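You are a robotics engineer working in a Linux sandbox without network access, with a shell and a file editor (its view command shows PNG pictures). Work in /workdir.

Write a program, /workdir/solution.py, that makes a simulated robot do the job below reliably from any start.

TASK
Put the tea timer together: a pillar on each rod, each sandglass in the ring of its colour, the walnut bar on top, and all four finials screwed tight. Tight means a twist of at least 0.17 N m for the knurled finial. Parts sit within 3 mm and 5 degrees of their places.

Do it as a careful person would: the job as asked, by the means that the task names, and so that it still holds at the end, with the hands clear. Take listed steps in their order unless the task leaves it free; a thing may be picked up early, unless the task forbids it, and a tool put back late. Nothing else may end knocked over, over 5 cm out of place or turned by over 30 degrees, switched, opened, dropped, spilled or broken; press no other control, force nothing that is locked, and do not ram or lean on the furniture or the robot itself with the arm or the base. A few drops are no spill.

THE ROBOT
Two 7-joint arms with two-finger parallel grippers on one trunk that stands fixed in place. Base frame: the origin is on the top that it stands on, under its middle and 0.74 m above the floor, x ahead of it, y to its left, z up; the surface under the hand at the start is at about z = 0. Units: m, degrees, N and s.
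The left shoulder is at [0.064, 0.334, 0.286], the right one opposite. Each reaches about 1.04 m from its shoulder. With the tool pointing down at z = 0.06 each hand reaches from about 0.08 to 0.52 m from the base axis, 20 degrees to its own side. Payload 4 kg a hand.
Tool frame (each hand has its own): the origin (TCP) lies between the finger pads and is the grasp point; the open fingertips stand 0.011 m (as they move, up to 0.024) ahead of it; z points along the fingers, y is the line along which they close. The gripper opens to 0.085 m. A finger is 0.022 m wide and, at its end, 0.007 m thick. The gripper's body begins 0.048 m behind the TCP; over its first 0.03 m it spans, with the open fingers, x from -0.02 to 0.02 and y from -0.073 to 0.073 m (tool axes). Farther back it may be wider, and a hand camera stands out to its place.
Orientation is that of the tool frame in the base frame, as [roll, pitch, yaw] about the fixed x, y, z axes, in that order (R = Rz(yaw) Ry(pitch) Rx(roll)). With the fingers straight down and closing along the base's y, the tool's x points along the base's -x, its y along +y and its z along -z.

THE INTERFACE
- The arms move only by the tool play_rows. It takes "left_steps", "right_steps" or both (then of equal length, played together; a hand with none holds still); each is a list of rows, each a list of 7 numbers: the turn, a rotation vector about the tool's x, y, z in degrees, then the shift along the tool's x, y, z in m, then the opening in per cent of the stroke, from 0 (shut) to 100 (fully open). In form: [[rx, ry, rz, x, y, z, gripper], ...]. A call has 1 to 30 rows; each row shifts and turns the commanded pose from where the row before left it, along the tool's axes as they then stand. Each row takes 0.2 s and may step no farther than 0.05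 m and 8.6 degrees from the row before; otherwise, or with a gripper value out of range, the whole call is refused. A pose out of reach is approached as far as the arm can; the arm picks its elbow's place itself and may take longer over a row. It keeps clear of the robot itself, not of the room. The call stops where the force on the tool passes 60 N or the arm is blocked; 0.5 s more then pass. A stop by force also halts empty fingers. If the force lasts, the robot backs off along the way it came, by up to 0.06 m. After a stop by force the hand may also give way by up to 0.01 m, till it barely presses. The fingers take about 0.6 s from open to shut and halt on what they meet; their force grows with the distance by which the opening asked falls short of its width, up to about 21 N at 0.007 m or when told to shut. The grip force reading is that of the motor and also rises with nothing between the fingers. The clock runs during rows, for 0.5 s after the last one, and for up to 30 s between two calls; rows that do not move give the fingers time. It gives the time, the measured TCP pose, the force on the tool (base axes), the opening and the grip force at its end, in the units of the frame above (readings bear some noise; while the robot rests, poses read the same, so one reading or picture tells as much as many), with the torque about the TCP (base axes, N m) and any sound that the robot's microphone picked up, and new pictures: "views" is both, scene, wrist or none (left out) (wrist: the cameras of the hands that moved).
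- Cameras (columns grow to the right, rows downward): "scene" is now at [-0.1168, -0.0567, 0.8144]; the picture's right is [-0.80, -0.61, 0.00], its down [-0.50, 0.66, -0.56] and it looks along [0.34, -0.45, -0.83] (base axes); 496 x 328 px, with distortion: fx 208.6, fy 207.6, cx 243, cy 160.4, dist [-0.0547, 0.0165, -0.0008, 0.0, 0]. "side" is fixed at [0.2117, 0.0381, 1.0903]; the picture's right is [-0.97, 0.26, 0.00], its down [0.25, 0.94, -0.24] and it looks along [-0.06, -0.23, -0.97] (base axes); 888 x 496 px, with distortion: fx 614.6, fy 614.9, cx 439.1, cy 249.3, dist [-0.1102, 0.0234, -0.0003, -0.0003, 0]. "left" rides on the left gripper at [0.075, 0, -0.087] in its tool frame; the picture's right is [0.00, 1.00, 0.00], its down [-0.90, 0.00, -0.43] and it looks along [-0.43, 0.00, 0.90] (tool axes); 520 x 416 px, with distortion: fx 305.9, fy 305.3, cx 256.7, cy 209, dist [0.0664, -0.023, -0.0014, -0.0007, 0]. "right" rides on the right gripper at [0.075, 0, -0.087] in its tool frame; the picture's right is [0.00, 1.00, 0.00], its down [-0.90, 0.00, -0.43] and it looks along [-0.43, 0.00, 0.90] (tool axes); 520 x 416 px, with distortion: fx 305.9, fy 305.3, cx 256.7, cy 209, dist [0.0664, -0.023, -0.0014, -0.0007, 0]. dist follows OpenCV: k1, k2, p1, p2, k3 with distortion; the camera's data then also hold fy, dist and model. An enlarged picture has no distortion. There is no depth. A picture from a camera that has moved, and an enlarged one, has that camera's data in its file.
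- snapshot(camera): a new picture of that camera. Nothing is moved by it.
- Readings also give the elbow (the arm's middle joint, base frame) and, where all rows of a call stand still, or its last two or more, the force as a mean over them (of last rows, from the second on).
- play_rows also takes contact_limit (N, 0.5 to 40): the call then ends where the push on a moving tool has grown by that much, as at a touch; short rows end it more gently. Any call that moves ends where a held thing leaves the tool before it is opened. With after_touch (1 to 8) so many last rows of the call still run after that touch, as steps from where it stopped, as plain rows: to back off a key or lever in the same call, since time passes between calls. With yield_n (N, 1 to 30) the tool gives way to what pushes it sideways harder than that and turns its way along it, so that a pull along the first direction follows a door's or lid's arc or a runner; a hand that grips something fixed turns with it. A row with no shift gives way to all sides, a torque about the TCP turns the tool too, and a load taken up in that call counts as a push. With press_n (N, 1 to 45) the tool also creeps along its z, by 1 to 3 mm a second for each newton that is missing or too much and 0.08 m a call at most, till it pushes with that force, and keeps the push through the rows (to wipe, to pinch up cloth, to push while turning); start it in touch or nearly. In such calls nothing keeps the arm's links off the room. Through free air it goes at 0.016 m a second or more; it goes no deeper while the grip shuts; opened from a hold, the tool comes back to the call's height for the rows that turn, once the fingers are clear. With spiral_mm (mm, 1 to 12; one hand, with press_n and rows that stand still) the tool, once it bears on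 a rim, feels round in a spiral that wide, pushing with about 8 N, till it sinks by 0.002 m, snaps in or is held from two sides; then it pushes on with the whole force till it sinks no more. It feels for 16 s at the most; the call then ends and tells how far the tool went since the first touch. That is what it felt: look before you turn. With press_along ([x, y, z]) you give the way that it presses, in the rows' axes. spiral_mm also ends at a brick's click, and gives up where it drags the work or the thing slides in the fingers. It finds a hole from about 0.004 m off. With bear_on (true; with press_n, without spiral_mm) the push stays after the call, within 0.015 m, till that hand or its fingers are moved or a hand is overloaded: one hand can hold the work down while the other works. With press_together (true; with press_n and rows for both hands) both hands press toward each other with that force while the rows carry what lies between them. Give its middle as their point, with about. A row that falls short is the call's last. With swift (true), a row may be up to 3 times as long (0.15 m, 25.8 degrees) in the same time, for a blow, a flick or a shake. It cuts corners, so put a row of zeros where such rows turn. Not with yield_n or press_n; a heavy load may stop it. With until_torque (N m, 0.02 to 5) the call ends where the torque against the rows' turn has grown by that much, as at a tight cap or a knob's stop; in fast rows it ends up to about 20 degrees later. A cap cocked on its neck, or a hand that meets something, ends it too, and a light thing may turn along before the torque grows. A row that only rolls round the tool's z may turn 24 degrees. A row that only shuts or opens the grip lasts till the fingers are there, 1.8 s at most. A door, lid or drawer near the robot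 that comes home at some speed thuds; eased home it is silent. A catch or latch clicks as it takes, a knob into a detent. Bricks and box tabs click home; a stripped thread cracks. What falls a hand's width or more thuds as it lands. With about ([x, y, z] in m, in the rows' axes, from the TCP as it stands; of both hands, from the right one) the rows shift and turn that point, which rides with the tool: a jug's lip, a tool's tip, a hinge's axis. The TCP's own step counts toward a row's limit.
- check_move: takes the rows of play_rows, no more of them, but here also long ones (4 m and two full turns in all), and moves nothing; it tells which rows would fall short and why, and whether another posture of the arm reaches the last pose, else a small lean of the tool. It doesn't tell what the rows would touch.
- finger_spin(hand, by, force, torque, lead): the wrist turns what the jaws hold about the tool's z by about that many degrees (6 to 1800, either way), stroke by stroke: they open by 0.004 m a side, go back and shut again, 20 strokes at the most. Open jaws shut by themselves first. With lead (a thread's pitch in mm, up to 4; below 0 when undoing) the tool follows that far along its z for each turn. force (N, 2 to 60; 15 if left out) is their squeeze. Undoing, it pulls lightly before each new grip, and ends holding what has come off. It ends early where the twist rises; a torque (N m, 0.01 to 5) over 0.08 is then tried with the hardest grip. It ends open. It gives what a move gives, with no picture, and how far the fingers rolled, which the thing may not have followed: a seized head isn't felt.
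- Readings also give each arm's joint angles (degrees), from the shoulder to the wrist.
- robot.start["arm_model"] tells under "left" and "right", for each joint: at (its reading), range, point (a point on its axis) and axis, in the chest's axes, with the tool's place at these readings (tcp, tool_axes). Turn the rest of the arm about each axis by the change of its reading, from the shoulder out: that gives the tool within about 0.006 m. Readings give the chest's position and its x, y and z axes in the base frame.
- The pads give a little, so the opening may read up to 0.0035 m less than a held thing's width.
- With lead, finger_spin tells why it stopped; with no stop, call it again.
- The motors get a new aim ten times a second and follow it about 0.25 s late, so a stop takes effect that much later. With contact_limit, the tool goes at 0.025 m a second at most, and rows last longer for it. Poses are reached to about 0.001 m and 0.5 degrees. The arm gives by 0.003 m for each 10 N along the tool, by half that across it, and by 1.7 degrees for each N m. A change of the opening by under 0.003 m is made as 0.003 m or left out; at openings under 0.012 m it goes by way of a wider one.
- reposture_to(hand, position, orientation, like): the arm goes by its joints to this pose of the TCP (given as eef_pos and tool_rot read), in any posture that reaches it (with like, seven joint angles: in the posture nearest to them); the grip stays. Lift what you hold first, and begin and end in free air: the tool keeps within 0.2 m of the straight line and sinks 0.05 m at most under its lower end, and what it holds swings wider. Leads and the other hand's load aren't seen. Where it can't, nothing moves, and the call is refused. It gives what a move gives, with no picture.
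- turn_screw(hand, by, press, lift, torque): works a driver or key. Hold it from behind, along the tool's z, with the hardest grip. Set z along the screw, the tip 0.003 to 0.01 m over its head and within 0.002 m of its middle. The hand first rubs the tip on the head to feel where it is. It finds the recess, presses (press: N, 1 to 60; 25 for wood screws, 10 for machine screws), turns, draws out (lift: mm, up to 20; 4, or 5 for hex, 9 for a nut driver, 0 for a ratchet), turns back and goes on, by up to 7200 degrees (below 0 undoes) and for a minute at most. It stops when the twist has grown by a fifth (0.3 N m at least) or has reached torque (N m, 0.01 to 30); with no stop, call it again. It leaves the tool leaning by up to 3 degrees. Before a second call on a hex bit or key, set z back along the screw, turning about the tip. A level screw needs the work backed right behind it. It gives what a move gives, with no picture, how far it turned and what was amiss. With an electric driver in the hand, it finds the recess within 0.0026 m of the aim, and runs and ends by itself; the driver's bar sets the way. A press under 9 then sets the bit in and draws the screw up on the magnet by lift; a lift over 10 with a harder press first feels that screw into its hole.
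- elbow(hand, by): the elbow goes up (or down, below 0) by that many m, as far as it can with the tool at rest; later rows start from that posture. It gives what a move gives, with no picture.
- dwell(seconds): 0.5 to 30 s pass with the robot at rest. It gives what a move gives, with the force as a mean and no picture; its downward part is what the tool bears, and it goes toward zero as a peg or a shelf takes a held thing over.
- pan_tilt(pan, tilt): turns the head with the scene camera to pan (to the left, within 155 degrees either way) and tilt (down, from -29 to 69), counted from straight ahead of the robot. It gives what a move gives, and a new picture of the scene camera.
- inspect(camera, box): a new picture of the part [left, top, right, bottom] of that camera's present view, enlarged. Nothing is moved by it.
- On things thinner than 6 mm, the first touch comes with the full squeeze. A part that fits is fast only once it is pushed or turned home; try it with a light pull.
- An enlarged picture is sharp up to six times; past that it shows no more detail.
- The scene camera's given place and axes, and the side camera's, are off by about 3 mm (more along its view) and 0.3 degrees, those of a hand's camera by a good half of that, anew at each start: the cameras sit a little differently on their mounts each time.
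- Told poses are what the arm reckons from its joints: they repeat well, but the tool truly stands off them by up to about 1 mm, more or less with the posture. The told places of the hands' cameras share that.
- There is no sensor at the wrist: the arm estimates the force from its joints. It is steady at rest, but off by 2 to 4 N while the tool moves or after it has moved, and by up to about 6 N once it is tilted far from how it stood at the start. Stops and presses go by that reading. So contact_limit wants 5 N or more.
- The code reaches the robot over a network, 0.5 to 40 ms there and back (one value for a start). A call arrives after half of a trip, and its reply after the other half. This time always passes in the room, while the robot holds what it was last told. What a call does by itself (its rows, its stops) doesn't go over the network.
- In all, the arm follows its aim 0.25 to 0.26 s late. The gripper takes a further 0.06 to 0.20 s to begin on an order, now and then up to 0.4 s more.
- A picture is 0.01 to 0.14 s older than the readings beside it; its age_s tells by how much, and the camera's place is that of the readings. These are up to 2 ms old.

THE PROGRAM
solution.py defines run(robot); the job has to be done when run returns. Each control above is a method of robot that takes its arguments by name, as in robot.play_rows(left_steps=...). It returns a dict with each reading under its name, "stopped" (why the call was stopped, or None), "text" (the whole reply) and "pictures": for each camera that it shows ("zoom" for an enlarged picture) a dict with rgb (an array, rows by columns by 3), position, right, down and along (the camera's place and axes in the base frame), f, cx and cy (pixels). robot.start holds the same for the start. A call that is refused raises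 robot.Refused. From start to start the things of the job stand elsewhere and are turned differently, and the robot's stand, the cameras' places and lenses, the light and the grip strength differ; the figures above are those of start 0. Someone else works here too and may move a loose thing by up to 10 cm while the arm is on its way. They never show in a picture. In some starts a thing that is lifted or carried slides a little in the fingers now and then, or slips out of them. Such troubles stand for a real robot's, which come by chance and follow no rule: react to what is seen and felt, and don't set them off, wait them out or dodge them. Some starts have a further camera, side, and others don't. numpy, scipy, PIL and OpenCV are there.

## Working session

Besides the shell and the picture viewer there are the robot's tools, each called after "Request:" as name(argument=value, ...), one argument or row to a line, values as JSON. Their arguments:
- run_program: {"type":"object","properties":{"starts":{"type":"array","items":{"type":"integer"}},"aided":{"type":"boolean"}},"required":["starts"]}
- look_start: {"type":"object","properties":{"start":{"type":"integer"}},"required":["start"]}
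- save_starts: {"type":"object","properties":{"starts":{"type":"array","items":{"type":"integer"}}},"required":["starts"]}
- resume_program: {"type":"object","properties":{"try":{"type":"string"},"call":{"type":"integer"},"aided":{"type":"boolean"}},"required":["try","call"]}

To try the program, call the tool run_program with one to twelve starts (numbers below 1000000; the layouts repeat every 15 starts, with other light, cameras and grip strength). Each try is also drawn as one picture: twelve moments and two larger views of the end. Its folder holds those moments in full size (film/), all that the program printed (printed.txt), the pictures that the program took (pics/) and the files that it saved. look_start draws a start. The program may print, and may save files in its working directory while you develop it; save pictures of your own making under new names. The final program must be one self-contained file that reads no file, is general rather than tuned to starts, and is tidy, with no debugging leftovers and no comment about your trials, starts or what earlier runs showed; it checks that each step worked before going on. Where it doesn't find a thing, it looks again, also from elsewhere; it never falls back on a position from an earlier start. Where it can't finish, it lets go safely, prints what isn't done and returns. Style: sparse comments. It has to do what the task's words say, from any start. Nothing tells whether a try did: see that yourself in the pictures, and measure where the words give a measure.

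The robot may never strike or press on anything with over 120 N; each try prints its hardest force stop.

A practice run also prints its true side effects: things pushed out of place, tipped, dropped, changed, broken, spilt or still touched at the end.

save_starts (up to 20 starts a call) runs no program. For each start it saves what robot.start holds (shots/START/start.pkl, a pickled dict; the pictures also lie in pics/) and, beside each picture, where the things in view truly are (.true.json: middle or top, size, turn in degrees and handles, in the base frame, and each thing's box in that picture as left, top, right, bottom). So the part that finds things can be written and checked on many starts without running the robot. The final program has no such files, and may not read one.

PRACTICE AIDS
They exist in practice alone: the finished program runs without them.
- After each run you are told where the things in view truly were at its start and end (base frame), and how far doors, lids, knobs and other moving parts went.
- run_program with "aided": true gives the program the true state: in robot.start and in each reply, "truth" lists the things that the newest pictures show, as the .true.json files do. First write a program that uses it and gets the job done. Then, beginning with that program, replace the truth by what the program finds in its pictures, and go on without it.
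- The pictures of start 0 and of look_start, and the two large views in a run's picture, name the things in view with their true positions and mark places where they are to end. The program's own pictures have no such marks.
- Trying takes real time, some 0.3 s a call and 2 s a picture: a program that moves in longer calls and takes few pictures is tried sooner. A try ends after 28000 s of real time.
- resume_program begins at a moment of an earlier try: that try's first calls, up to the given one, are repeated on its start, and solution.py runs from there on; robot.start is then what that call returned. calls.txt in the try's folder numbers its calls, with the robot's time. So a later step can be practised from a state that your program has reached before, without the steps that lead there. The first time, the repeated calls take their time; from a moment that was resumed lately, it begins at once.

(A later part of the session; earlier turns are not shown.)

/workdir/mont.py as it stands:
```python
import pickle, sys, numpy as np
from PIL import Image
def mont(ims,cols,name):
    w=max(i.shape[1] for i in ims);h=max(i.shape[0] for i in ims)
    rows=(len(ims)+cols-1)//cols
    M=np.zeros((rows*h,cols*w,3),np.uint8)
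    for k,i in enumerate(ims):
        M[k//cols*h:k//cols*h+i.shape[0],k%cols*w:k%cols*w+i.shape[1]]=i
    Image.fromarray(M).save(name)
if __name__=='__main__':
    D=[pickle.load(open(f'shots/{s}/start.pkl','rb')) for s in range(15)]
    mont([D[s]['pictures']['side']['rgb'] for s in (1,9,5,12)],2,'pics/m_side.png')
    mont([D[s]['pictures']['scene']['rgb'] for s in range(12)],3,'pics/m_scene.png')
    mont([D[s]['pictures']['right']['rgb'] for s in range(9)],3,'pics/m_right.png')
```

```bash
cd /workdir; cat dv.py; ls runs; ls runs/011_start0 runs/011_start1; du -sh runs shots
```

```text
"""dev viewer: load(dir) -> list of shots; V(x) -> View; TH(x) -> things"""
from lib import *
def load(d): return pickle.load(open((d if d.startswith('/') else f'/workdir/runs/{d}')+'/shots.pkl','rb'))
def V(x): return View(dict(x['pic'],rgb=cv2.imdecode(x['png'],1)[...,::-1]),x['balls'],x['solids'],x['gain'],x['correction'])
def TH(x): return [Thing(k,p,c) for k,p,c in x['things']]
def save(ims,cols=2,out='pics/a.png'):
    h=max(i.shape[0] for i in ims); w=max(i.shape[1] for i in ims); rows=-(-len(ims)//cols); M=np.zeros((rows*h,cols*w,3),np.uint8)
    for k,i in enumerate(ims): M[k//cols*h:k//cols*h+i.shape[0],k%cols*w:k%cols*w+i.shape[1]]=i
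    Image.fromarray(M).save('/workdir/'+out)
if __name__=='__main__':
    S=load(sys.argv[1]); ims=[]
    for a in sys.argv[2:]:
        mode=a.lstrip('0123456789-'); x=S[int(a[:len(a)-len(mode)])]; v=V(x)
        im=classes(v) if 'c' in mode else np.clip(v.rgb,0,255).astype(np.uint8) if 'r' in mode else draw(v,TH(x),k=2 if 'z' in mode else 1)
        if im.shape[1]>1100: im=cv2.resize(im,None,fx=1040/im.shape[1],fy=1040/im.shape[1],interpolation=cv2.INTER_AREA)
        ims.append(cv2.putText(np.ascontiguousarray(im),f"{a} {x['tag']} {x['camera']}",(4,14),0,.45,(255,255,0),1))
    save(ims,min(len(ims),3 if ims[0].shape[1]<600 else 2))
002_start1
003_start1
004_start1
005_start1
006_start1
006_start8
006_start9
007_start0
007_start1
007_start13
007_start2
007_start7
007_start9
008_start1
009_start1
010_start1
011_start0
011_start1
011_start9
012_start1
runs/011_start0:
calls.txt
film.png
log.txt
printed.txt
solution.py

runs/011_start1:
calls.txt
film.png
log.txt
printed.txt
solution.py
27M	runs
65M	shots
```

```bash
cd /workdir && nproc && free -g | head -2; cat lib.py | head -80; cat fake.py | head -70; ls shots | head -30; ls shots/0 shots/0/pics
```

```text
2
               total        used        free      shared  buff/cache   available
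Mem:               3           0           3           0           0           3
import glob,pickle,json,re,sys,time
_src=''.join(open(f).read() for f in sorted(glob.glob('/workdir/src/*.py')))
open('/tmp/_all.py','w').write(_src)
exec(compile(_src,'/tmp/_all.py','exec'))
np.set_printoptions(precision=4,suppress=True,linewidth=170)
def start(s): return pickle.load(open(f'/workdir/shots/{s}/start.pkl','rb'))
from PIL import Image
from mont import mont
def shots(d):
    S=pickle.load(open(f'/workdir/runs/{d}/shots.pkl','rb'))
    F=sorted((f for f in glob.glob(f'/workdir/runs/{d}/pics/*.png') if '/000_' not in f),key=lambda f:int(f.split('/')[-1].split('_')[0]))
    for f,x in zip(F,S):
        for c,p in x['pic'].items():
            assert f.endswith(c+'.png'); x['file']=f; x['p']=p
    return S
def pic(x):
    return dict(x['p'],rgb=np.array(Image.open(x['file']).convert('RGB')))
def from_truth(t):
    n=t['name']; p=frame((*t['centre'][:2],t['foot_top_z'][0]),turn(2,np.radians(t['yaw'])))
    if n=='brass pillar': return Thing('pillar',p)
    if 'sandglass' in n: return Thing('glass',p,n.split()[0])
    if 'finial' in n: return Thing('finial',p)
    if 'top bar' in n: return Thing('bar',p)
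    if 'timer base' in n: return Thing('base',p)
    if n=='pillar holder': return Thing('holder',p@frame(rot=turn(2,np.pi/2)))
    if n=='bar rest': return Thing('rest',p)
def draw(view,things,solids=None,k=1):
    im=np.clip(view.rgb,0,255).astype(np.uint8); im=cv2.resize(im,None,fx=k,fy=k,interpolation=cv2.INTER_CUBIC)
    for t in things:
        if t.kind=='rest': continue
        m=Match(view,t,[s for o in (things if solids is None else solids) if o is not t and not(o.kind==t.kind and np.linalg.norm(o.at-t.at)<.012) for s in solids_of(o)],0)
        sup=(m.merits*np.exp(-.5*(m.offsets/max(.9,.0005*m.scale))**2)).max(1,initial=0)
        for (u,v),q,c in zip(m.pixels,sup,m.crease): cv2.circle(im,(int(((u+.5)*k-.5)*8),int(((v+.5)*k-.5)*8)),6,(0,255,255) if q>.5 and c else (0,255,0) if q>.5 else (255,0,255) if q>.15 else (255,0,0),-1,cv2.LINE_AA,3)
    return im
def tool_of(r,h): return frame(r[h+'_eef_pos'],Rotation.from_euler('xyz',r[h+'_tool_rot'],degrees=True).as_matrix())
_G=np.stack(np.meshgrid(np.arange(0.0,0.5,0.01),np.arange(-0.6,0.5,0.01),[0]),-1).reshape(-1,3)
def mkview(p,cam,reading,arms,gain=None,corr=np.eye(4)):
    balls=[MAST[:-1]]; sol=list(TRUNK_SOLIDS)
    for a in arms:
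        b=a.body(a.joints(reading),hand_balls(reading[a.name+'_finger_gap'])); balls+=[a.column]
        if a.name==cam: sol+=hand_solids(tool_of(reading,cam),reading[cam+'_finger_gap']); balls+=[b[0]]
        else: balls+=list(b)
    balls=np.concatenate(balls)
    if gain is None:
        gain=balance(p['rgb'])
    v=View(p,balls,sol,gain,corr); v.gain=gain; return v
class Run:
    def __init__(s,d):
        s.S=shots(d); n=int(d.split('start')[1]); s.st=start(n%15); s.arms=[Arm(h,s.st) for h in('left','right')]; s.gain={}
        for c in ('left','right','scene','side'):
            X=[x for x in s.S if x['args']['camera']==c][:12]
            s.gain[c]=np.median([balance(np.array(Image.open(f).convert('RGB'))) for f in glob.glob(f'/workdir/runs/{d}/pics/000_{c}.png')+[x['file'] for x in X if x['control']!='inspect']],0)
    def view(s,x,corr=np.eye(4)): c=x['args']['camera']; return mkview(pic(x),c,x['reading'],s.arms,s.gain[c],corr)
    def things(s,x): return [t for t in map(from_truth,x['truth']) if t]
def layout(s):
    s%=15; T={}
    for f in glob.glob(f'/workdir/shots/{s}/pics/*.true.json'):
        for t in json.load(open(f))['things']: T[(t['name'],tuple(t['centre']))]=t
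    out=[t for t in map(from_truth,T.values()) if t and t.kind not in('base','holder','rest')]
    P=[t for t in out if t.kind=='pillar']; bar=[t for t in out if t.kind=='bar'][0]
    b={1:(.16,.005,-90),8:(.16,.005,-90),11:(.16,.005,-90),13:(.16,.005,-90),9:(.16,-.095,-90)}.get(s,(.251,-.308,-45))
    return [Thing('base',frame((b[0],b[1],0),turn(2,np.radians(b[2])))),Thing('holder',frame(np.mean([t.at for t in P],0)*[1,1,0],P[0].pose[:3,:3]@turn(2,np.pi/2))),Thing('rest',shifted(bar.pose,-.014*UP))]+out
def classes(v):
    col={'red':(255,0,0),'walnut':(120,60,20),'wood':(0,150,200),'brass':(255,130,0),'yellow':(255,255,0),'green':(0,220,0),'table':(70,70,70)}
    im=np.zeros(v.rgb.shape)
    for h in ('table','wood','walnut','brass','yellow','red','green'):
        t=v.tinted(h)[...,None]; im=im*(1-t)+t*col[h]
    return im.astype(np.uint8)
# crude offline smoke test: a robot that only serves the start's pictures and follows rows exactly
import sys,pickle,os
os.makedirs('/tmp/fk',exist_ok=True); os.chdir('/tmp/fk')
exec(compile(open('/workdir/solution.py').read(),'/workdir/solution.py','exec'))
st=pickle.load(open(f'/workdir/shots/{sys.argv[1]}/start.pkl','rb'))
class R:
    start=st
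    class Refused(Exception): pass
    def snapshot(s,camera): return dict(text='',pictures={camera:st['pictures'][camera]})
    def inspect(s,camera,box):
        p=st['pictures'][camera]; K=np.array([[p['f'],0,p['cx']],[0,p['fy'],p['cy']],[0,0,1]]); z=496/(box[2]-box[0])
        N=np.array([[p['f']*z,0,(p['cx']-box[0])*z],[0,p['f']*z,(p['cy']-box[1])*z],[0,0,1]])
        m=cv2.initUndistortRectifyMap(K,np.array(p['dist']),None,N,(496,328),cv2.CV_32FC1)
        q={k:v for k,v in p.items() if k not in('fy','dist')}; q.update(rgb=cv2.remap(p['rgb'],*m,cv2.INTER_CUBIC),f=N[0,0],cx=N[0,2],cy=N[1,2]); return dict(text='',pictures={'zoom':q})
    def __getattr__(s,n):
        def f(**a): raise SystemExit(n)
        return f
run(R())
0
1
10
11
12
13
14
2
3
4
5
6
7
8
9
shots/0:
pics
start.pkl

shots/0/pics:
000_left.json
000_left.png
000_left.true.json
000_right.json
000_right.png
000_right.true.json
000_scene.json
000_scene.png
000_scene.true.json
000_side.json
000_side.png
000_side.true.json
```

```bash
cd /workdir && grep -n "choose\|EVENT" runs/011_start1/log.txt | head -60 | cut -c1-220
```

```text
69:  EVENT moved pillar [0.084 0.184 0.012] [-0.004  0.032 -0.012]
97:  EVENT moved pillar [ 0.08   0.216 -0.   ] [ 0.006 -0.034  0.012]
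157:> choose((slot(pillar,-0.09), slot(pillar,-0.03), slot(pillar,0.03), slot(pillar,0.09)))
158:< choose = (<pillar [0.1451 0.1833 0.012 ] tilt 0.2 yaw -0.0 sc 0.37/0.73>, plan(right,cost 0.1,lean 0), slot(pillar,0.03), None)
205:> choose((slot(pillar,-0.09), slot(pillar,-0.03), slot(pillar,0.09)))
206:< choose = (<pillar [0.2651 0.1818 0.0129] tilt 0.3 yaw -0.2 sc 0.52/0.75>, plan(right,cost 0.1,lean 0), slot(pillar,-0.09), None)
222:> choose((slot(pillar,-0.09), slot(pillar,-0.03), slot(pillar,0.09)))
223:< choose = (<pillar [0.261  0.1854 0.0118] tilt 0.6 yaw -0.2 sc 0.52/0.75>, plan(right,cost 0.1,lean 0), slot(pillar,0.09), None)
266:> choose((slot(pillar,-0.09), slot(pillar,-0.03)))
267:< choose = (<pillar [0.2025 0.1849 0.0114] tilt 0.3 yaw -0.2 sc 0.37/0.75>, plan(right,cost 0.1,lean 0), slot(pillar,-0.09), None)
310:> choose((slot(pillar,-0.03)))
311:< choose = (<pillar [0.0874 0.1851 0.0111] tilt 0.6 yaw -0.2 sc 0.38/0.73>, plan(right,cost 0.4,lean 0), slot(pillar,-0.03), None)
363:> choose((slot(glass,-0.06), slot(glass,0.0), slot(glass,0.06)))
364:< choose = (<red sandglass [ 0.2197  0.3438 -0.0019] tilt 0.1 yaw 0.0 sc 0.88/1.00>, plan(right,cost 0.7,lean 10), slot(glass,0.06), None)
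416:> choose((slot(glass,-0.06), slot(glass,0.0)))
417:< choose = (<yellow sandglass [ 0.0119  0.1971 -0.0024] tilt 0.3 yaw -0.0 sc 0.55/1.00>, plan(right,cost 1.7,lean 10), slot(glass,0.0), None)
471:> choose((slot(glass,-0.06)))
472:< choose = (<green sandglass [ 0.1397  0.3788 -0.0022] tilt 0.1 yaw 0.0 sc 0.90/1.00>, plan(left,cost 3.8,lean 30), slot(glass,-0.06), None)
509:  EVENT Trouble the base is not where it was
531:      EVENT Blocked the left arm has no clear way
578:> choose((slot(glass,-0.06)))
579:< choose = (<green sandglass [ 0.2603  0.0593 -0.0005] tilt 0.0 yaw -0.0 sc 0.90/1.00>, plan(right,cost 0.0,lean 0), slot(glass,-0.06), None)
621:    EVENT jam green sandglass 3.3
639:> choose((slot(bar,0)))
640:< choose = (<walnut bar [ 0.3127 -0.2861  0.0143] tilt 0.0 yaw 87.6 sc 0.88/0.77>, plan(left,cost 0.0,lean 0), slot(bar,0), None)
685:  EVENT Trouble the base is not where it was
699:        EVENT gauge walnut bar False [0. 0. 0.] [0. 0. 0.]
707:        EVENT jam walnut bar 20.7
711:        EVENT gauge walnut bar False [0. 0. 0.] [0. 0. 0.]
719:        EVENT jam walnut bar 20.4
723:        EVENT gauge walnut bar False [0. 0. 0.] [0. 0. 0.]
731:        EVENT jam walnut bar 19.7
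735:        EVENT gauge walnut bar False [0. 0. 0.] [0. 0. 0.]
743:        EVENT jam walnut bar 19.6
745:      EVENT Trouble the walnut bar would not go into its place
754:      EVENT gauge walnut bar False [0. 0. 0.] [0. 0. 0.]
759:        EVENT gauge walnut bar False [0. 0. 0.] [0. 0. 0.]
768:        EVENT jam walnut bar 17.2
772:        EVENT gauge walnut bar False [0. 0. 0.] [0. 0. 0.]
780:        EVENT jam walnut bar 19.1
784:        EVENT gauge walnut bar False [0. 0. 0.] [0. 0. 0.]
792:        EVENT jam walnut bar 19.1
796:        EVENT gauge walnut bar False [0. 0. 0.] [0. 0. 0.]
804:        EVENT jam walnut bar 19.1
806:      EVENT Trouble the walnut bar would not go into its place
810:    EVENT Trouble the walnut bar could not be brought over its place
816:      EVENT gauge walnut bar False [0. 0. 0.] [0. 0. 0.]
821:        EVENT gauge walnut bar False [0. 0. 0.] [0. 0. 0.]
830:        EVENT moved walnut bar [ 0.3  -0.02  0.  ] [ 0.064 -0.002  0.013]
852:> choose((slot(bar,0)))
853:< choose = (<walnut bar [ 0.3631 -0.0223  0.0131] tilt 0.2 yaw -1.6 sc 0.88/0.77>, plan(right,cost 0.0,lean 0), slot(bar,0), None)
874:    EVENT moved walnut bar [ 0.363 -0.022  0.013] [-0.059 -0.001 -0.011]
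876:> choose((slot(bar,0)))
877:< choose = (<walnut bar [ 0.3043 -0.0233  0.0021] tilt 0.1 yaw -0.7 sc 0.88/0.77>, plan(right,cost 0.0,lean 0), slot(bar,0), None)
1010:> choose((slot(bar,0)))
1126:< choose = (<walnut bar [ 0.2481 -0.0214  0.0141] tilt 0.1 yaw 0.0 sc 0.60/0.56>, plan(left,cost 0.1,lean 0), slot(bar,0), None) [16.6s]
1148:> choose((slot(bar,0)))
1149:< choose = (<walnut bar [ 0.2468 -0.0176  0.0141] tilt 0.1 yaw -2.7 sc 0.60/0.56>, plan(left,cost 0.1,lean 0), slot(bar,0), None)
1164:> choose((slot(bar,0)))
1165:< choose = (<walnut bar [ 0.2442 -0.0193  0.0151] tilt 0.2 yaw -1.4 sc 0.60/0.56>, plan(left,cost 0.1,lean 0), slot(bar,0), None)
```

View /workdir/start0/pics/000_side.png

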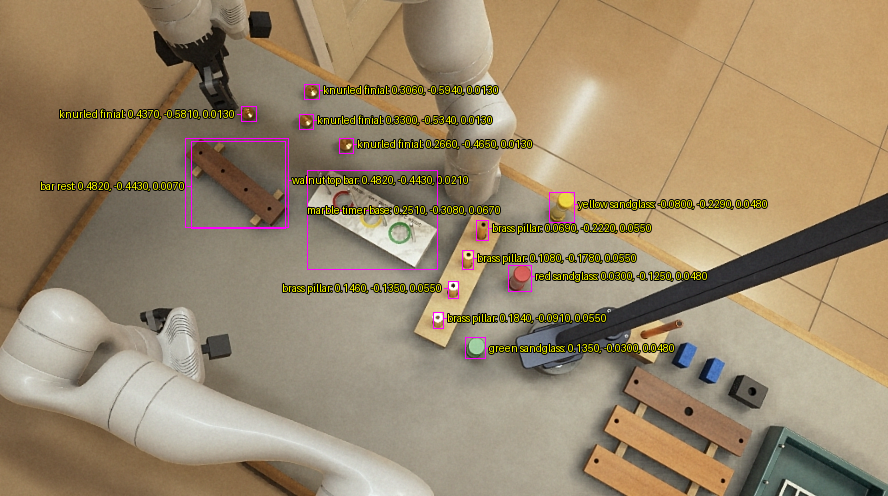

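View /workdir/runs/011_start1/film.png

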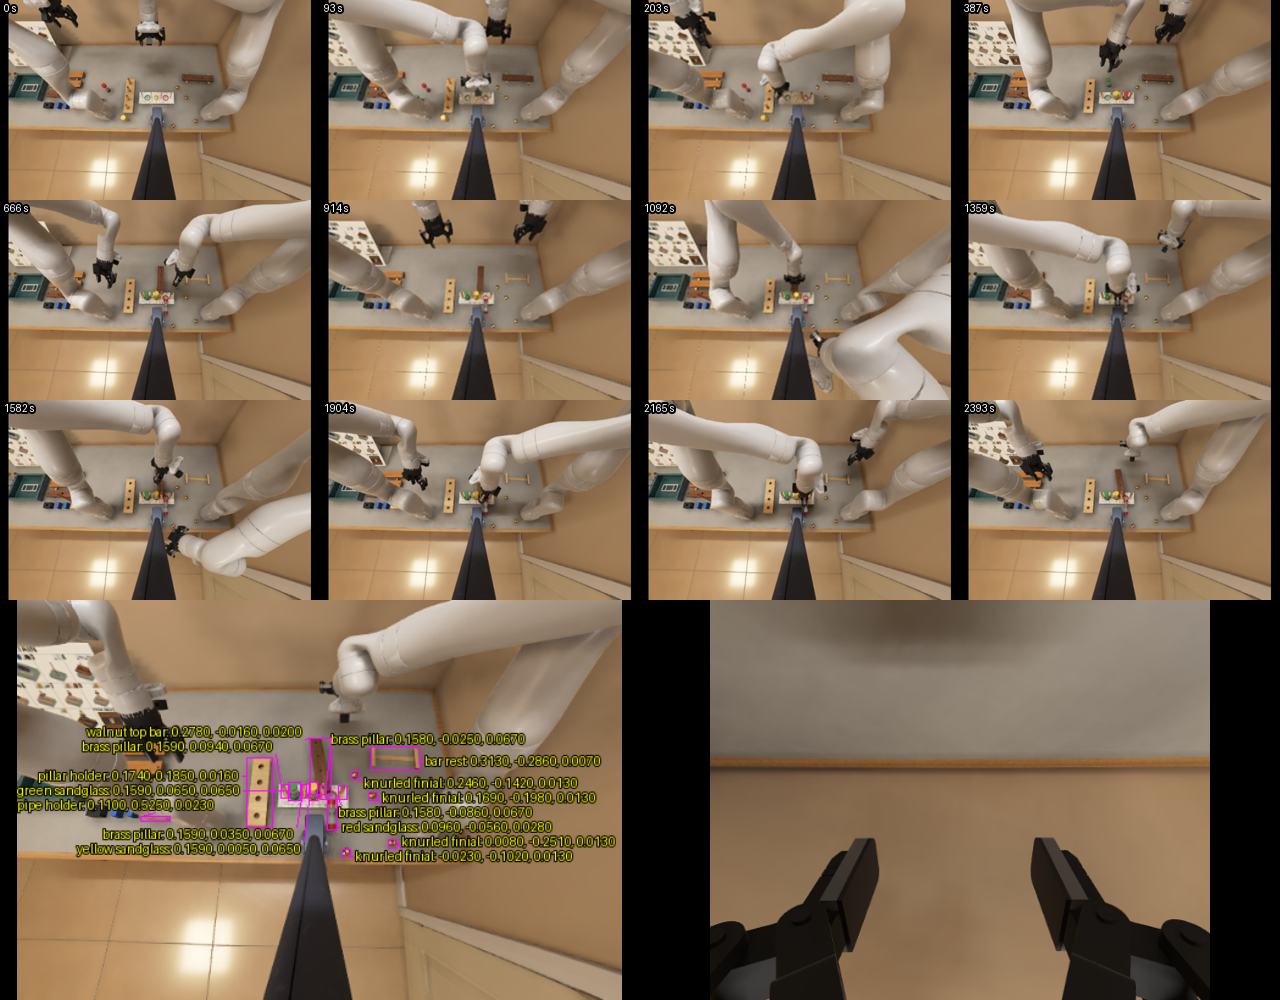

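```bash
cd /workdir && sed -n '578,690p' runs/011_start1/log.txt | cut -c1-200
```

```text
> choose((slot(glass,-0.06)))
< choose = (<green sandglass [ 0.2603  0.0593 -0.0005] tilt 0.0 yaw -0.0 sc 0.90/1.00>, plan(right,cost 0.0,lean 0), slot(glass,-0.06), None)
> take(<green sandglass [ 0.2603  0.0593 -0.0005] tilt 0.0 yaw -0.0 sc 0.90/1.00>, plan(right,cost 0.0,lean 0))
  262 play_rows r 388.8 [0.351, -0.2242, 0.3424] [-179.9, 0.0, 20.1] F [-0.1, -0.7, 1.1] T -0.04 gap 0.046   
  > approach(right, stop([0.26  0.059 0.092],cost 0.0))
    > park(left, [..], [..])
      263 reposture_to l 391.7 [0.3701, 0.33, 0.3427] [-179.9, 0.2, 6.3] F [0.0, -2.3, -0.7] T 0.14 gap 0.0456   [3.2, 0.2, 3.4, 99.8, 0.0, 80.3, -6.1]
    < park = True
    264 reposture_to r 394.1 [0.2601, 0.0595, 0.2503] [179.7, 0.0, 60.1] F [0.9, -0.4, 2.1] T 0.05 gap 0.046   [61.6, 20.5, -1.7, 91.9, 0.9, 67.6, -3.5]
  view77 call 266 right
  track holder True sc 0.73/0.81 at [0.1744 0.185  0.0003] d [-0.1 -0.9 -0.6] tilt 0.2 yaw -0.11
  track finial True sc 0.79/1.00 at [ 0.1679 -0.1987  0.0002] d [-0.1 -1.5  0. ] tilt 0.1
  track green sandglass True sc 0.75/1.00 at [ 0.2596  0.0582 -0.0012] d [-0.7 -1.1 -0.7] tilt 0.1
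  track green sandglass True sc 0.77/1.00 at [ 0.2593  0.0581 -0.0018] d [-0.3 -0.1 -0.6] tilt 0.2
  267 play_rows r 396.0 [0.2597, 0.058, 0.1254] [179.8, 0.0, 60.0] F [0.0, -0.2, 1.8] T 0.01 gap 0.046   
  view78 call 268 right
  track green sandglass True sc 0.75/1.00 at [ 0.2591  0.0576 -0.0021] d [-0.2 -0.5 -0.4] tilt 0.1
  269 play_rows r 398.2 [0.2596, 0.057, 0.0905] [179.8, 0.0, 60.0] F [0.9, -0.9, 1.9] T -0.09 gap 0.046 {'contact_limit': 8.0}  
  270 play_rows r 399.8 [0.2597, 0.057, 0.0908] [179.7, 0.0, 60.0] F [1.0, -1.0, 2.1] T -0.09 gap 0.0271   
  271 play_rows r 401.9 [0.2589, 0.0566, 0.2497] [179.8, 0.0, 60.0] F [0.3, 0.0, -1.0] T -0.06 gap 0.0271   
  view79 call 272 right
  gauge green sandglass True sc 0.62/0.81 foot [ 0.1 -0.9 92.4] d [ 0.  -0.9 -0.6] rot [ 0.4 -0.1 -0. ]
< take = True
> put(right, slot(glass,-0.06), None)
  > approach(right, stop([0.161 0.065 0.112],cost 0.0))
    273 reposture_to r 403.4 [0.1605, 0.0654, 0.2507] [179.3, -0.3, 74.8] F [0.8, -1.6, 0.4] T -0.12 gap 0.0271   [74.6, 16.6, -2.0, 97.6, 1.4, 65.5, -2.2]
  > sight_base(right)
    view80 call 275 right
    track base True sc 0.88/0.30 at [0.16   0.0047 0.0012] d [-0.5 -0.7 -0.2] tilt 0.2 yaw -89.96
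  view81 call 276 right
  gauge green sandglass True sc 0.70/0.81 foot [-0.1 -0.9 92.2] d [-0.3 -0.  -0.1] rot [ 0.  -0.2  0. ]
  > insert(right, , 0.0060)
    277 play_rows r 406.8 [0.1598, 0.0649, 0.1213] [179.3, -0.2, 74.8] F [0.6, -1.0, 0.9] T 0.11 gap 0.0271   
    view82 call 278 right
    gauge green sandglass True sc 0.44/0.54 foot [-0.2 -0.6 91.9] d [-0.1  0.3 -0.3] rot [-0.1 -0.   0. ]
    track base False sc 0.85/0.22 at [0.16   0.0047 0.0012] d [0. 0. 0.] tilt 0.2 yaw -89.96
    279 play_rows r 407.8 [0.1596, 0.0646, 0.1195] [179.3, -0.2, 74.8] F [1.5, -1.0, 1.1] T 0.12 gap 0.0271   
    280 play_rows r 408.5 [0.1596, 0.0646, 0.1196] [179.3, -0.2, 74.8] F [1.6, -0.9, 1.0] T 0.13 gap 0.0271   
    281 play_rows r 409.2 [0.1596, 0.0646, 0.1196] [179.3, -0.2, 74.8] F [1.6, -1.0, 1.0] T 0.11 gap 0.0271   
    282 play_rows r 410.0 [0.1596, 0.0658, 0.1205] [179.3, -0.2, 74.8] F [1.3, -1.2, 0.8] T 0.01 gap 0.0271   
    283 play_rows r 411.4 [0.1598, 0.0658, 0.1142] [179.3, -0.2, 74.8] F [0.2, -1.7, 1.6] T 0.0 gap 0.0271 {'contact_limit': 6.0} ["stopped in row 5 (right hand): the force on the tool changed by as m
    284 play_rows r 412.5 [0.1598, 0.0658, 0.1142] [179.3, -0.2, 74.8] F [0.2, -1.7, 1.1] T 0.02 gap 0.0271 {'contact_limit': 6.0} ["stopped in row 3 (right hand): the force on the tool changed by as 
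    lowered False [-0.6  0.1  3.3]
    EVENT jam green sandglass 3.3
    285 play_rows r 413.2 [0.1596, 0.0649, 0.1214] [179.3, -0.2, 74.8] F [0.0, -1.7, 0.3] T -0.08 gap 0.0271   
    view83 call 286 right
    gauge green sandglass True sc 0.45/0.56 foot [-0.1 -0.5 91.8] d [ 0.1  0.1 -0.1] rot [-0.1 -0.  -0. ]
    track base False sc 0.87/0.22 at [0.16   0.0047 0.0012] d [0. 0. 0.] tilt 0.2 yaw -89.96
    287 play_rows r 414.2 [0.1597, 0.0649, 0.1193] [179.3, -0.2, 74.8] F [0.2, -1.1, 0.5] T 0.03 gap 0.0271   
    288 play_rows r 416.0 [0.1595, 0.0641, 0.1081] [179.3, -0.2, 74.8] F [0.8, -1.3, 1.7] T 0.1 gap 0.0271 {'contact_limit': 6.0} ["stopped in row 5 (right hand): the force on the tool changed by as m
    lowered True [-0.3 -0.7 -2.7]
  289 play_rows r 417.1 [0.1595, 0.0641, 0.108] [179.3, -0.2, 74.8] F [0.8, -1.4, 1.3] T 0.12 gap 0.0464   
  290 play_rows r 419.2 [0.1588, 0.0637, 0.2506] [179.3, -0.3, 74.8] F [0.2, -0.7, 0.6] T -0.12 gap 0.0464   
  > confirm(right, slot(glass,-0.06), <green sandglass [0.16   0.0648 0.019 ] tilt 0.2 yaw -90.0 sc 0.90/1.00>)
    view84 call 291 right
    track base True sc 0.83/0.44 at [0.1601 0.0051 0.0016] d [0.1 0.3 0.5] tilt 0.1 yaw -90.02
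    > look_at([0.1602 0.0652 0.067 ], ([0.1781 0.136  0.3399]))
      292 reposture_to r 422.6 [0.0914, 0.1053, 0.2496] [-179.9, 19.9, 149.9] F [-0.2, -0.2, 0.5] T -0.11 gap 0.0464   [95.0, 28.5, -2.8, 83.1, 17.1, 81.5, 47.8]
      view85 call 293 right
    < look_at = view85
    track base True sc 0.66/0.45 at [0.1594 0.0055 0.0015] d [-0.6  0.4 -0.2] tilt 0.1 yaw -90.03
> choose((slot(bar,0)))
< choose = (<walnut bar [ 0.3127 -0.2861  0.0143] tilt 0.0 yaw 87.6 sc 0.88/0.77>, plan(left,cost 0.0,lean 0), slot(bar,0), None)
> take(<walnut bar [ 0.3127 -0.2861  0.0143] tilt 0.0 yaw 87.6 sc 0.88/0.77>, plan(left,cost 0.0,lean 0))
  294 play_rows l 423.6 [0.3702, 0.3296, 0.3426] [-179.8, 0.3, 6.2] F [-0.1, -2.4, -1.2] T 0.12 gap 0.0655   
  > approach(left, stop([ 0.313 -0.286  0.029],cost 0.0))
    > park(right, [..], [..])
      < way_to(right, [ 2.2689  0.      0.      1.7453  0.      1.3963 -0.8343]) = ([ 1.6581  0.4957  0.0489  1.4504 -0.2985  1.4224 -0.8343], [ 1.5052  0.2199  0.0411  1.8268 -0.2706  1.7025 -0.9975]
      295 reposture_to r 425.5 [0.1472, -0.1329, 0.3075] [-156.4, 29.8, 155.0] F [1.4, -0.8, 0.4] T -0.17 gap 0.0464   [84.8, 12.4, -3.8, 104.7, 15.8, 97.4, 57.0]
      296 reposture_to r 427.1 [0.0193, -0.1408, 0.3669] [-162.9, 6.1, 178.7] F [0.9, -0.6, 1.2] T -0.09 gap 0.0464   [89.1, -2.6, -13.8, 100.8, 0.9, 99.8, 75.0]
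      297 reposture_to r 429.6 [-0.0182, -0.2258, 0.3005] [-154.0, -0.2, -130.7] F [0.1, -1.0, 0.9] T 0.17 gap 0.0464   [127.3, -3.0, -5.2, 116.9, 2.6, 92.0, 96.5]
      298 reposture_to r 432.7 [-0.1388, -0.0923, 0.3425] [-179.8, 0.0, 178.0] F [0.4, -0.7, 0.1] T -0.2 gap 0.0464   [122.7, 0.3, -6.9, 99.7, -0.1, 80.2, 48.4]
    < park = True
    < way_to(left, [-1.1813  0.995   0.      0.6708 -0.0008  1.4759  0.4316]) = ([-0.0576  0.0035  0.0593  1.7418  0.0017  1.4015 -0.1082], [-0.1881  0.0501  0.0568  2.0008 -0.0499  1.5386 -0.139 ], [
    299 reposture_to l 434.2 [0.2225, 0.2931, 0.2819] [-178.8, 25.8, 1.5] F [2.1, 0.2, -2.2] T 0.48 gap 0.0655   [6.8, 2.9, -0.7, 114.7, -2.6, 88.1, -8.0]
    300 reposture_to l 436.7 [0.414, 0.0894, 0.3909] [-179.5, -2.9, -36.8] F [-0.4, 0.9, -0.5] T 0.29 gap 0.0655   [33.9, 13.4, -0.6, 75.7, 0.6, 87.9, 2.3]
    301 reposture_to l 438.6 [0.4105, 0.0433, 0.3248] [-177.4, 4.3, -52.1] F [1.0, 0.7, -2.1] T 0.42 gap 0.0655   [41.6, 22.5, 0.4, 75.1, 3.2, 86.1, 10.6]
    302 reposture_to l 440.9 [0.3123, -0.2862, 0.176] [179.8, 0.0, -92.3] F [0.1, -1.5, 0.0] T 0.2 gap 0.0655   [67.2, 57.1, -1.0, 38.3, 0.7, 84.7, 24.4]
  view86 call 304 left
  track walnut bar True sc 0.88/0.95 at [ 0.3136 -0.2849  0.0161] d [0.9 1.2 1.7] tilt 0.1 yaw 87.76
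  track finial True sc 0.79/1.00 at [ 0.1676 -0.1952  0.0007] d [-0.3  3.5  0.5] tilt 0.1
  track finial True sc 0.84/0.81 at [ 0.2453 -0.1389  0.0008] d [-0.4  2.8  0.2] tilt 0.0
  track walnut bar True sc 0.88/0.95 at [ 0.3136 -0.285   0.0163] d [-0.  -0.1  0.2] tilt 0.1 yaw 87.76
  305 play_rows l 443.0 [0.3135, -0.2846, 0.0638] [179.8, 0.0, -92.2] F [-0.4, -0.8, -0.1] T 0.41 gap 0.0655   
  view87 call 306 left
  track walnut bar True sc 0.88/0.71 at [ 0.3138 -0.2852  0.0165] d [ 0.2 -0.2  0.2] tilt 0.2 yaw 87.81
  307 play_rows l 445.0 [0.3135, -0.2841, 0.0315] [179.8, 0.1, -92.2] F [0.5, -0.6, 0.8] T 0.28 gap 0.0655 {'contact_limit': 8.0}  
  308 play_rows l 445.9 [0.3136, -0.2852, 0.0311] [179.8, 0.0, -92.2] F [0.3, -0.5, 0.7] T 0.25 gap 0.0655   
  309 play_rows l 447.6 [0.3136, -0.2853, 0.0311] [179.9, 0.0, -92.2] F [-0.2, -0.2, -0.1] T 0.26 gap 0.0439   
  310 play_rows l 449.8 [0.3134, -0.2841, 0.1781] [179.8, 0.1, -92.2] F [0.4, -0.9, -2.3] T 0.27 gap 0.0439   
  view88 call 311 left
  gauge walnut bar True sc 0.73/0.48 foot [-0.4 -0.  15. ] d [-0.3 -0.   0.4] rot [0.  0.1 0. ]
< take = True
> put(left, slot(bar,0), None)
  > approach(left, stop([0.159 0.005 0.126],cost 0.0))
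    312 reposture_to l 453.1 [0.2391, -0.1718, 0.1937] [-180.0, 0.2, -91.7] F [0.2, 0.3, -1.4] T 0.21 gap 0.0439   [68.2, 35.8, -3.7, 77.6, 2.4, 66.9, 19.6]
    313 reposture_to l 455.6 [0.1591, 0.0052, 0.1755] [-179.8, -0.1, -90.2] F [1.6, -1.8, -1.4] T 0.38 gap 0.0439   [69.4, 14.4, -4.3, 117.3, 1.6, 48.2, 15.6]
  > sight_base(left)
    315 reposture_to l 456.9 [0.2292, 0.0052, 0.1748] [179.9, 0.0, -90.0] F [-1.1, -0.4, -2.8] T 0.43 gap 0.0439   [60.3, 17.5, -2.4, 112.7, 0.9, 49.8, 26.9]
    view89 call 316 left
    track base False sc 0.76/0.12 at [0.1594 0.0055 0.0015] d [0. 0. 0.] tilt 0.1 yaw -90.03
    317 play_rows l 458.2 [0.1591, 0.005, 0.1754] [180.0, -0.1, -90.0] F [1.8, 0.0, -2.6] T 0.24 gap 0.0439   
    318 reposture_to l 459.7 [0.0891, 0.0052, 0.1754] [180.0, -0.1, -90.1] F [2.2, -1.4, -2.3] T 0.13 gap 0.0439   [85.8, 12.7, 1.3, 119.5, -0.4, 47.7, 5.9]
    view90 call 319 left
    track base False sc 0.79/0.14 at [0.1594 0.0055 0.0015] d [0. 0. 0.] tilt 0.1 yaw -90.03
    320 play_rows l 461.4 [0.1599, 0.0047, 0.1756] [179.9, -0.1, -90.0] F [-1.1, -1.1, -1.6] T 0.35 gap 0.0439   
  < sight_base raised Trouble('the base is not where it was')
  EVENT Trouble the base is not where it was
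< put raised Trouble('the base is not where it was')
> recover(the base is not where it was)
  > let_go()
    321 play_rows r 462.1 [-0.1386, -0.0925, 0.3425] [-179.8, 0.0, 178.0] F [0.4, -0.6, 0.2] T -0.16 gap 0.0464   
    > put(left, None, [ 0.26 -0.02  0.  ])
```

```bash
cd /workdir && df -h . | tail -1; grep -n "gauge\|> put\|> take\|lowered\|EVENT" runs/011_start0/log.txt | grep -v "EVENT gauge" | head -120 | cut -c1-150 | awk 'NR>0' | sed 's/  */ /g' | tail -75
```

```text
/dev/vda        252G  1.5G   80G   2% /
491: gauge red sandglass True sc 0.74/0.88 foot [14.2 0.2 91.8] d [-1.7 0.2 0.9] rot [-0.1 -1.4 0. ]
493:> put(right, slot(glass,0.06), None)
501: gauge red sandglass True sc 0.83/0.83 foot [14.6 0.1 91.8] d [ 0.4 -0.1 0. ] rot [-0. 0.1 0. ]
505: gauge red sandglass True sc 0.72/0.51 foot [14.8 0.1 92. ] d [ 0.2 -0. 0.2] rot [-0. -0.1 0. ]
512: lowered True [ 0.1 -0. -2.1]
520:> take(<yellow sandglass [-0.0606 -0.1808 -0.0023] tilt 0.2 yaw -0.0 sc 0.80/1.00>, plan(left,cost 0.8,lean 10))
538: gauge yellow sandglass True sc 0.58/0.83 foot [14.8 -0.5 90.5] d [-0.5 -0.5 -0.7] rot [ 0.4 -0. -0. ]
540:> put(left, slot(glass,0.0), None)
549: EVENT Blocked reposture_to was refused: it found no way there; nothing moved
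562: gauge yellow sandglass True sc 0.58/0.84 foot [14.5 -0.6 90.2] d [-0.3 -0.1 -0.3] rot [ 0.1 0. -0. ]
566: gauge yellow sandglass True sc 0.41/0.48 foot [13.7 -1. 90. ] d [-0.8 -0.3 -0.1] rot [ 0.2 -0.3 -0. ]
570: lowered True [ 0.7 -0.1 -2.8]
594:> take(<walnut bar [ 0.4841 -0.4439 0.0146] tilt 0.1 yaw 126.6 sc 0.86/1.00>, plan(right,cost 0.9,lean 10))
610: gauge walnut bar True sc 0.76/0.56 foot [ 0.1 0.2 16. ] d [-0.8 0.2 0.6] rot [ 0. -0.2 -0. ]
612:> put(right, slot(bar,0), None)
625: EVENT Trouble the base is not where it was
630: > put(right, None, [ 0.18 -0.38 0. ])
632: EVENT Trouble the walnut bar could not be brought over its place
633: > put(right, None, [ 0.34 -0.22 0. ])
637: gauge walnut bar True sc 0.70/0.55 foot [ 0.1 0.2 15.7] d [-0. 0.1 -0.3] rot [-0. 0. -0.]
641: gauge walnut bar True sc 0.75/0.51 foot [-0.7 0.3 14. ] d [-0.8 0. -1.8] rot [-0. -6.2 0.1]
645: gauge walnut bar True sc 0.80/0.48 foot [-2.1 -0. 10.7] d [-1.4 -0.3 -3.3] rot [-0. -6.2 0.2]
649: gauge walnut bar True sc 0.82/0.42 foot [-2.4 0.1 8.9] d [-0.3 0.1 -1.8] rot [-0. -5.7 -0.2]
653: gauge walnut bar True sc 0.82/0.43 foot [-2.5 0. 8.6] d [-0.2 -0. -0.3] rot [-0. -4.9 -0.2]
661: lowered False [-6.9 -0.2 15.2]
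662: EVENT jam walnut bar 15.2
664: EVENT Trouble the walnut bar would not go into its place
666: > put(right, None, [ 0.38 -0.3 0. ])
671: gauge walnut bar True sc 0.63/0.53 foot [-3.7 0.2 13.1] d [-1.2 0.1 4.5] rot [-0. -4.1 0.1]
676: gauge walnut bar True sc 0.81/0.50 foot [-2.1 -0.1 8.6] d [ 1.6 -0.3 -4.5] rot [-0. -7.9 0.1]
680: gauge walnut bar True sc 0.83/0.49 foot [-2.2 -0.3 8.6] d [-0.1 -0.1 -0. ] rot [-0. 0. -0.]
687: lowered False [ 7.2 5.7 16. ]
688: EVENT jam walnut bar 16.0
691: gauge walnut bar True sc 0.82/0.47 foot [-2.2 0.2 8.4] d [ 0.1 0.5 -0.2] rot [-0. 0.1 -0. ]
698: lowered False [ 8.1 6.4 16.2]
699: EVENT jam walnut bar 16.2
702: gauge walnut bar True sc 0.83/0.48 foot [-2.1 0.2 8.5] d [0. 0. 0.] rot [-0. 0. 0.]
709: lowered False [ 8.1 6.2 16. ]
710: EVENT jam walnut bar 16.0
712: EVENT Trouble the walnut bar would not go into its place
714: > put(right, None, [ 0.18 -0.42 0. ])
716: EVENT Trouble the walnut bar could not be brought over its place
717: > put(right, None, [ 0.38 -0.26 0. ])
719: EVENT Trouble the walnut bar could not be brought over its place
720: > put(right, None, [ 0.3 -0.18 0. ])
722: EVENT Trouble the walnut bar could not be brought over its place
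723: > put(right, None, [ 0.38 -0.22 0. ])
725: EVENT Trouble the walnut bar could not be brought over its place
726: > put(right, None, [ 0.34 -0.18 0. ])
728: EVENT Trouble the walnut bar could not be brought over its place
729: > put(right, None, [ 0.42 -0.3 0. ])
731: EVENT Trouble the walnut bar could not be brought over its place
732: > put(right, None, [ 0.26 -0.14 0. ])
734: EVENT Trouble the walnut bar could not be brought over its place
735: > put(right, None, [ 0.42 -0.26 0. ])
737: EVENT Trouble the walnut bar could not be brought over its place
738: > put(right, None, [ 0.34 -0.46 0. ])
740: EVENT Trouble the walnut bar could not be brought over its place
757:> take(<walnut bar [ 0.3806 -0.2992 0.0159] tilt 7.9 yaw -0.0 sc 0.86/1.00>, plan(right,cost 0.9,lean 28))
791: EVENT moved walnut bar [ 0.418 -0.328 -0. ] [-0.019 0.003 0.014]
802:> take(<walnut bar [ 0.4008 -0.3258 0.0136] tilt 0.1 yaw 156.4 sc 0.66/0.95>, plan(right,cost 1.1,lean 10))
820:> take(<walnut bar [ 0.4013 -0.325 0.0144] tilt 0.3 yaw 157.3 sc 0.66/0.95>, plan(right,cost 1.0,lean 10))
835:> take(<walnut bar [ 0.4015 -0.3252 0.0145] tilt 0.4 yaw 157.3 sc 0.66/0.95>, plan(right,cost 1.0,lean 10))
850:> take(<walnut bar [ 0.4014 -0.3252 0.0148] tilt 0.6 yaw 157.3 sc 0.66/0.95>, plan(right,cost 1.0,lean 21))
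865:> take(<walnut bar [ 0.4024 -0.3258 0.0166] tilt 0.9 yaw 157.6 sc 0.66/0.95>, plan(right,cost 1.0,lean 21))
880:> take(<walnut bar [ 0.4029 -0.3261 0.0177] tilt 1.3 yaw 157.7 sc 0.66/0.95>, plan(right,cost 1.0,lean 11))
895:> take(<walnut bar [ 0.4024 -0.3257 0.0172] tilt 1.6 yaw 157.5 sc 0.66/0.95>, plan(right,cost 1.0,lean 12))
910:> take(<walnut bar [ 0.4018 -0.3253 0.0173] tilt 1.9 yaw 157.5 sc 0.66/0.95>, plan(left,cost 1.0,lean 18))
923:> take(<walnut bar [ 0.3989 -0.325 0.0141] tilt 2.1 yaw 157.5 sc 0.66/0.95>, plan(left,cost 1.4,lean 18))
937:> take(<walnut bar [ 0.3989 -0.3248 0.0138] tilt 2.3 yaw 157.5 sc 0.66/0.95>, plan(left,cost 1.4,lean 18))
951:> take(<walnut bar [ 0.3987 -0.3248 0.0136] tilt 2.4 yaw 157.4 sc 0.66/0.95>, plan(left,cost 1.4,lean 18))
965:> take(<walnut bar [ 0.3988 -0.3248 0.0137] tilt 2.6 yaw 157.5 sc 0.66/0.95>, plan(left,cost 1.4,lean 17))
979:> take(<walnut bar [ 0.3987 -0.325 0.0132] tilt 2.8 yaw 157.4 sc 0.66/0.95>, plan(left,cost 1.5,lean 17))
993:> take(<walnut bar [ 0.3987 -0.325 0.0136] tilt 2.9 yaw 157.5 sc 0.66/0.95>, plan(left,cost 1.4,lean 17))
1007:> take(<walnut bar [ 0.399 -0.3251 0.0136] tilt 3.0 yaw 157.5 sc 0.66/0.95>, plan(left,cost 1.3,lean 17))
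```

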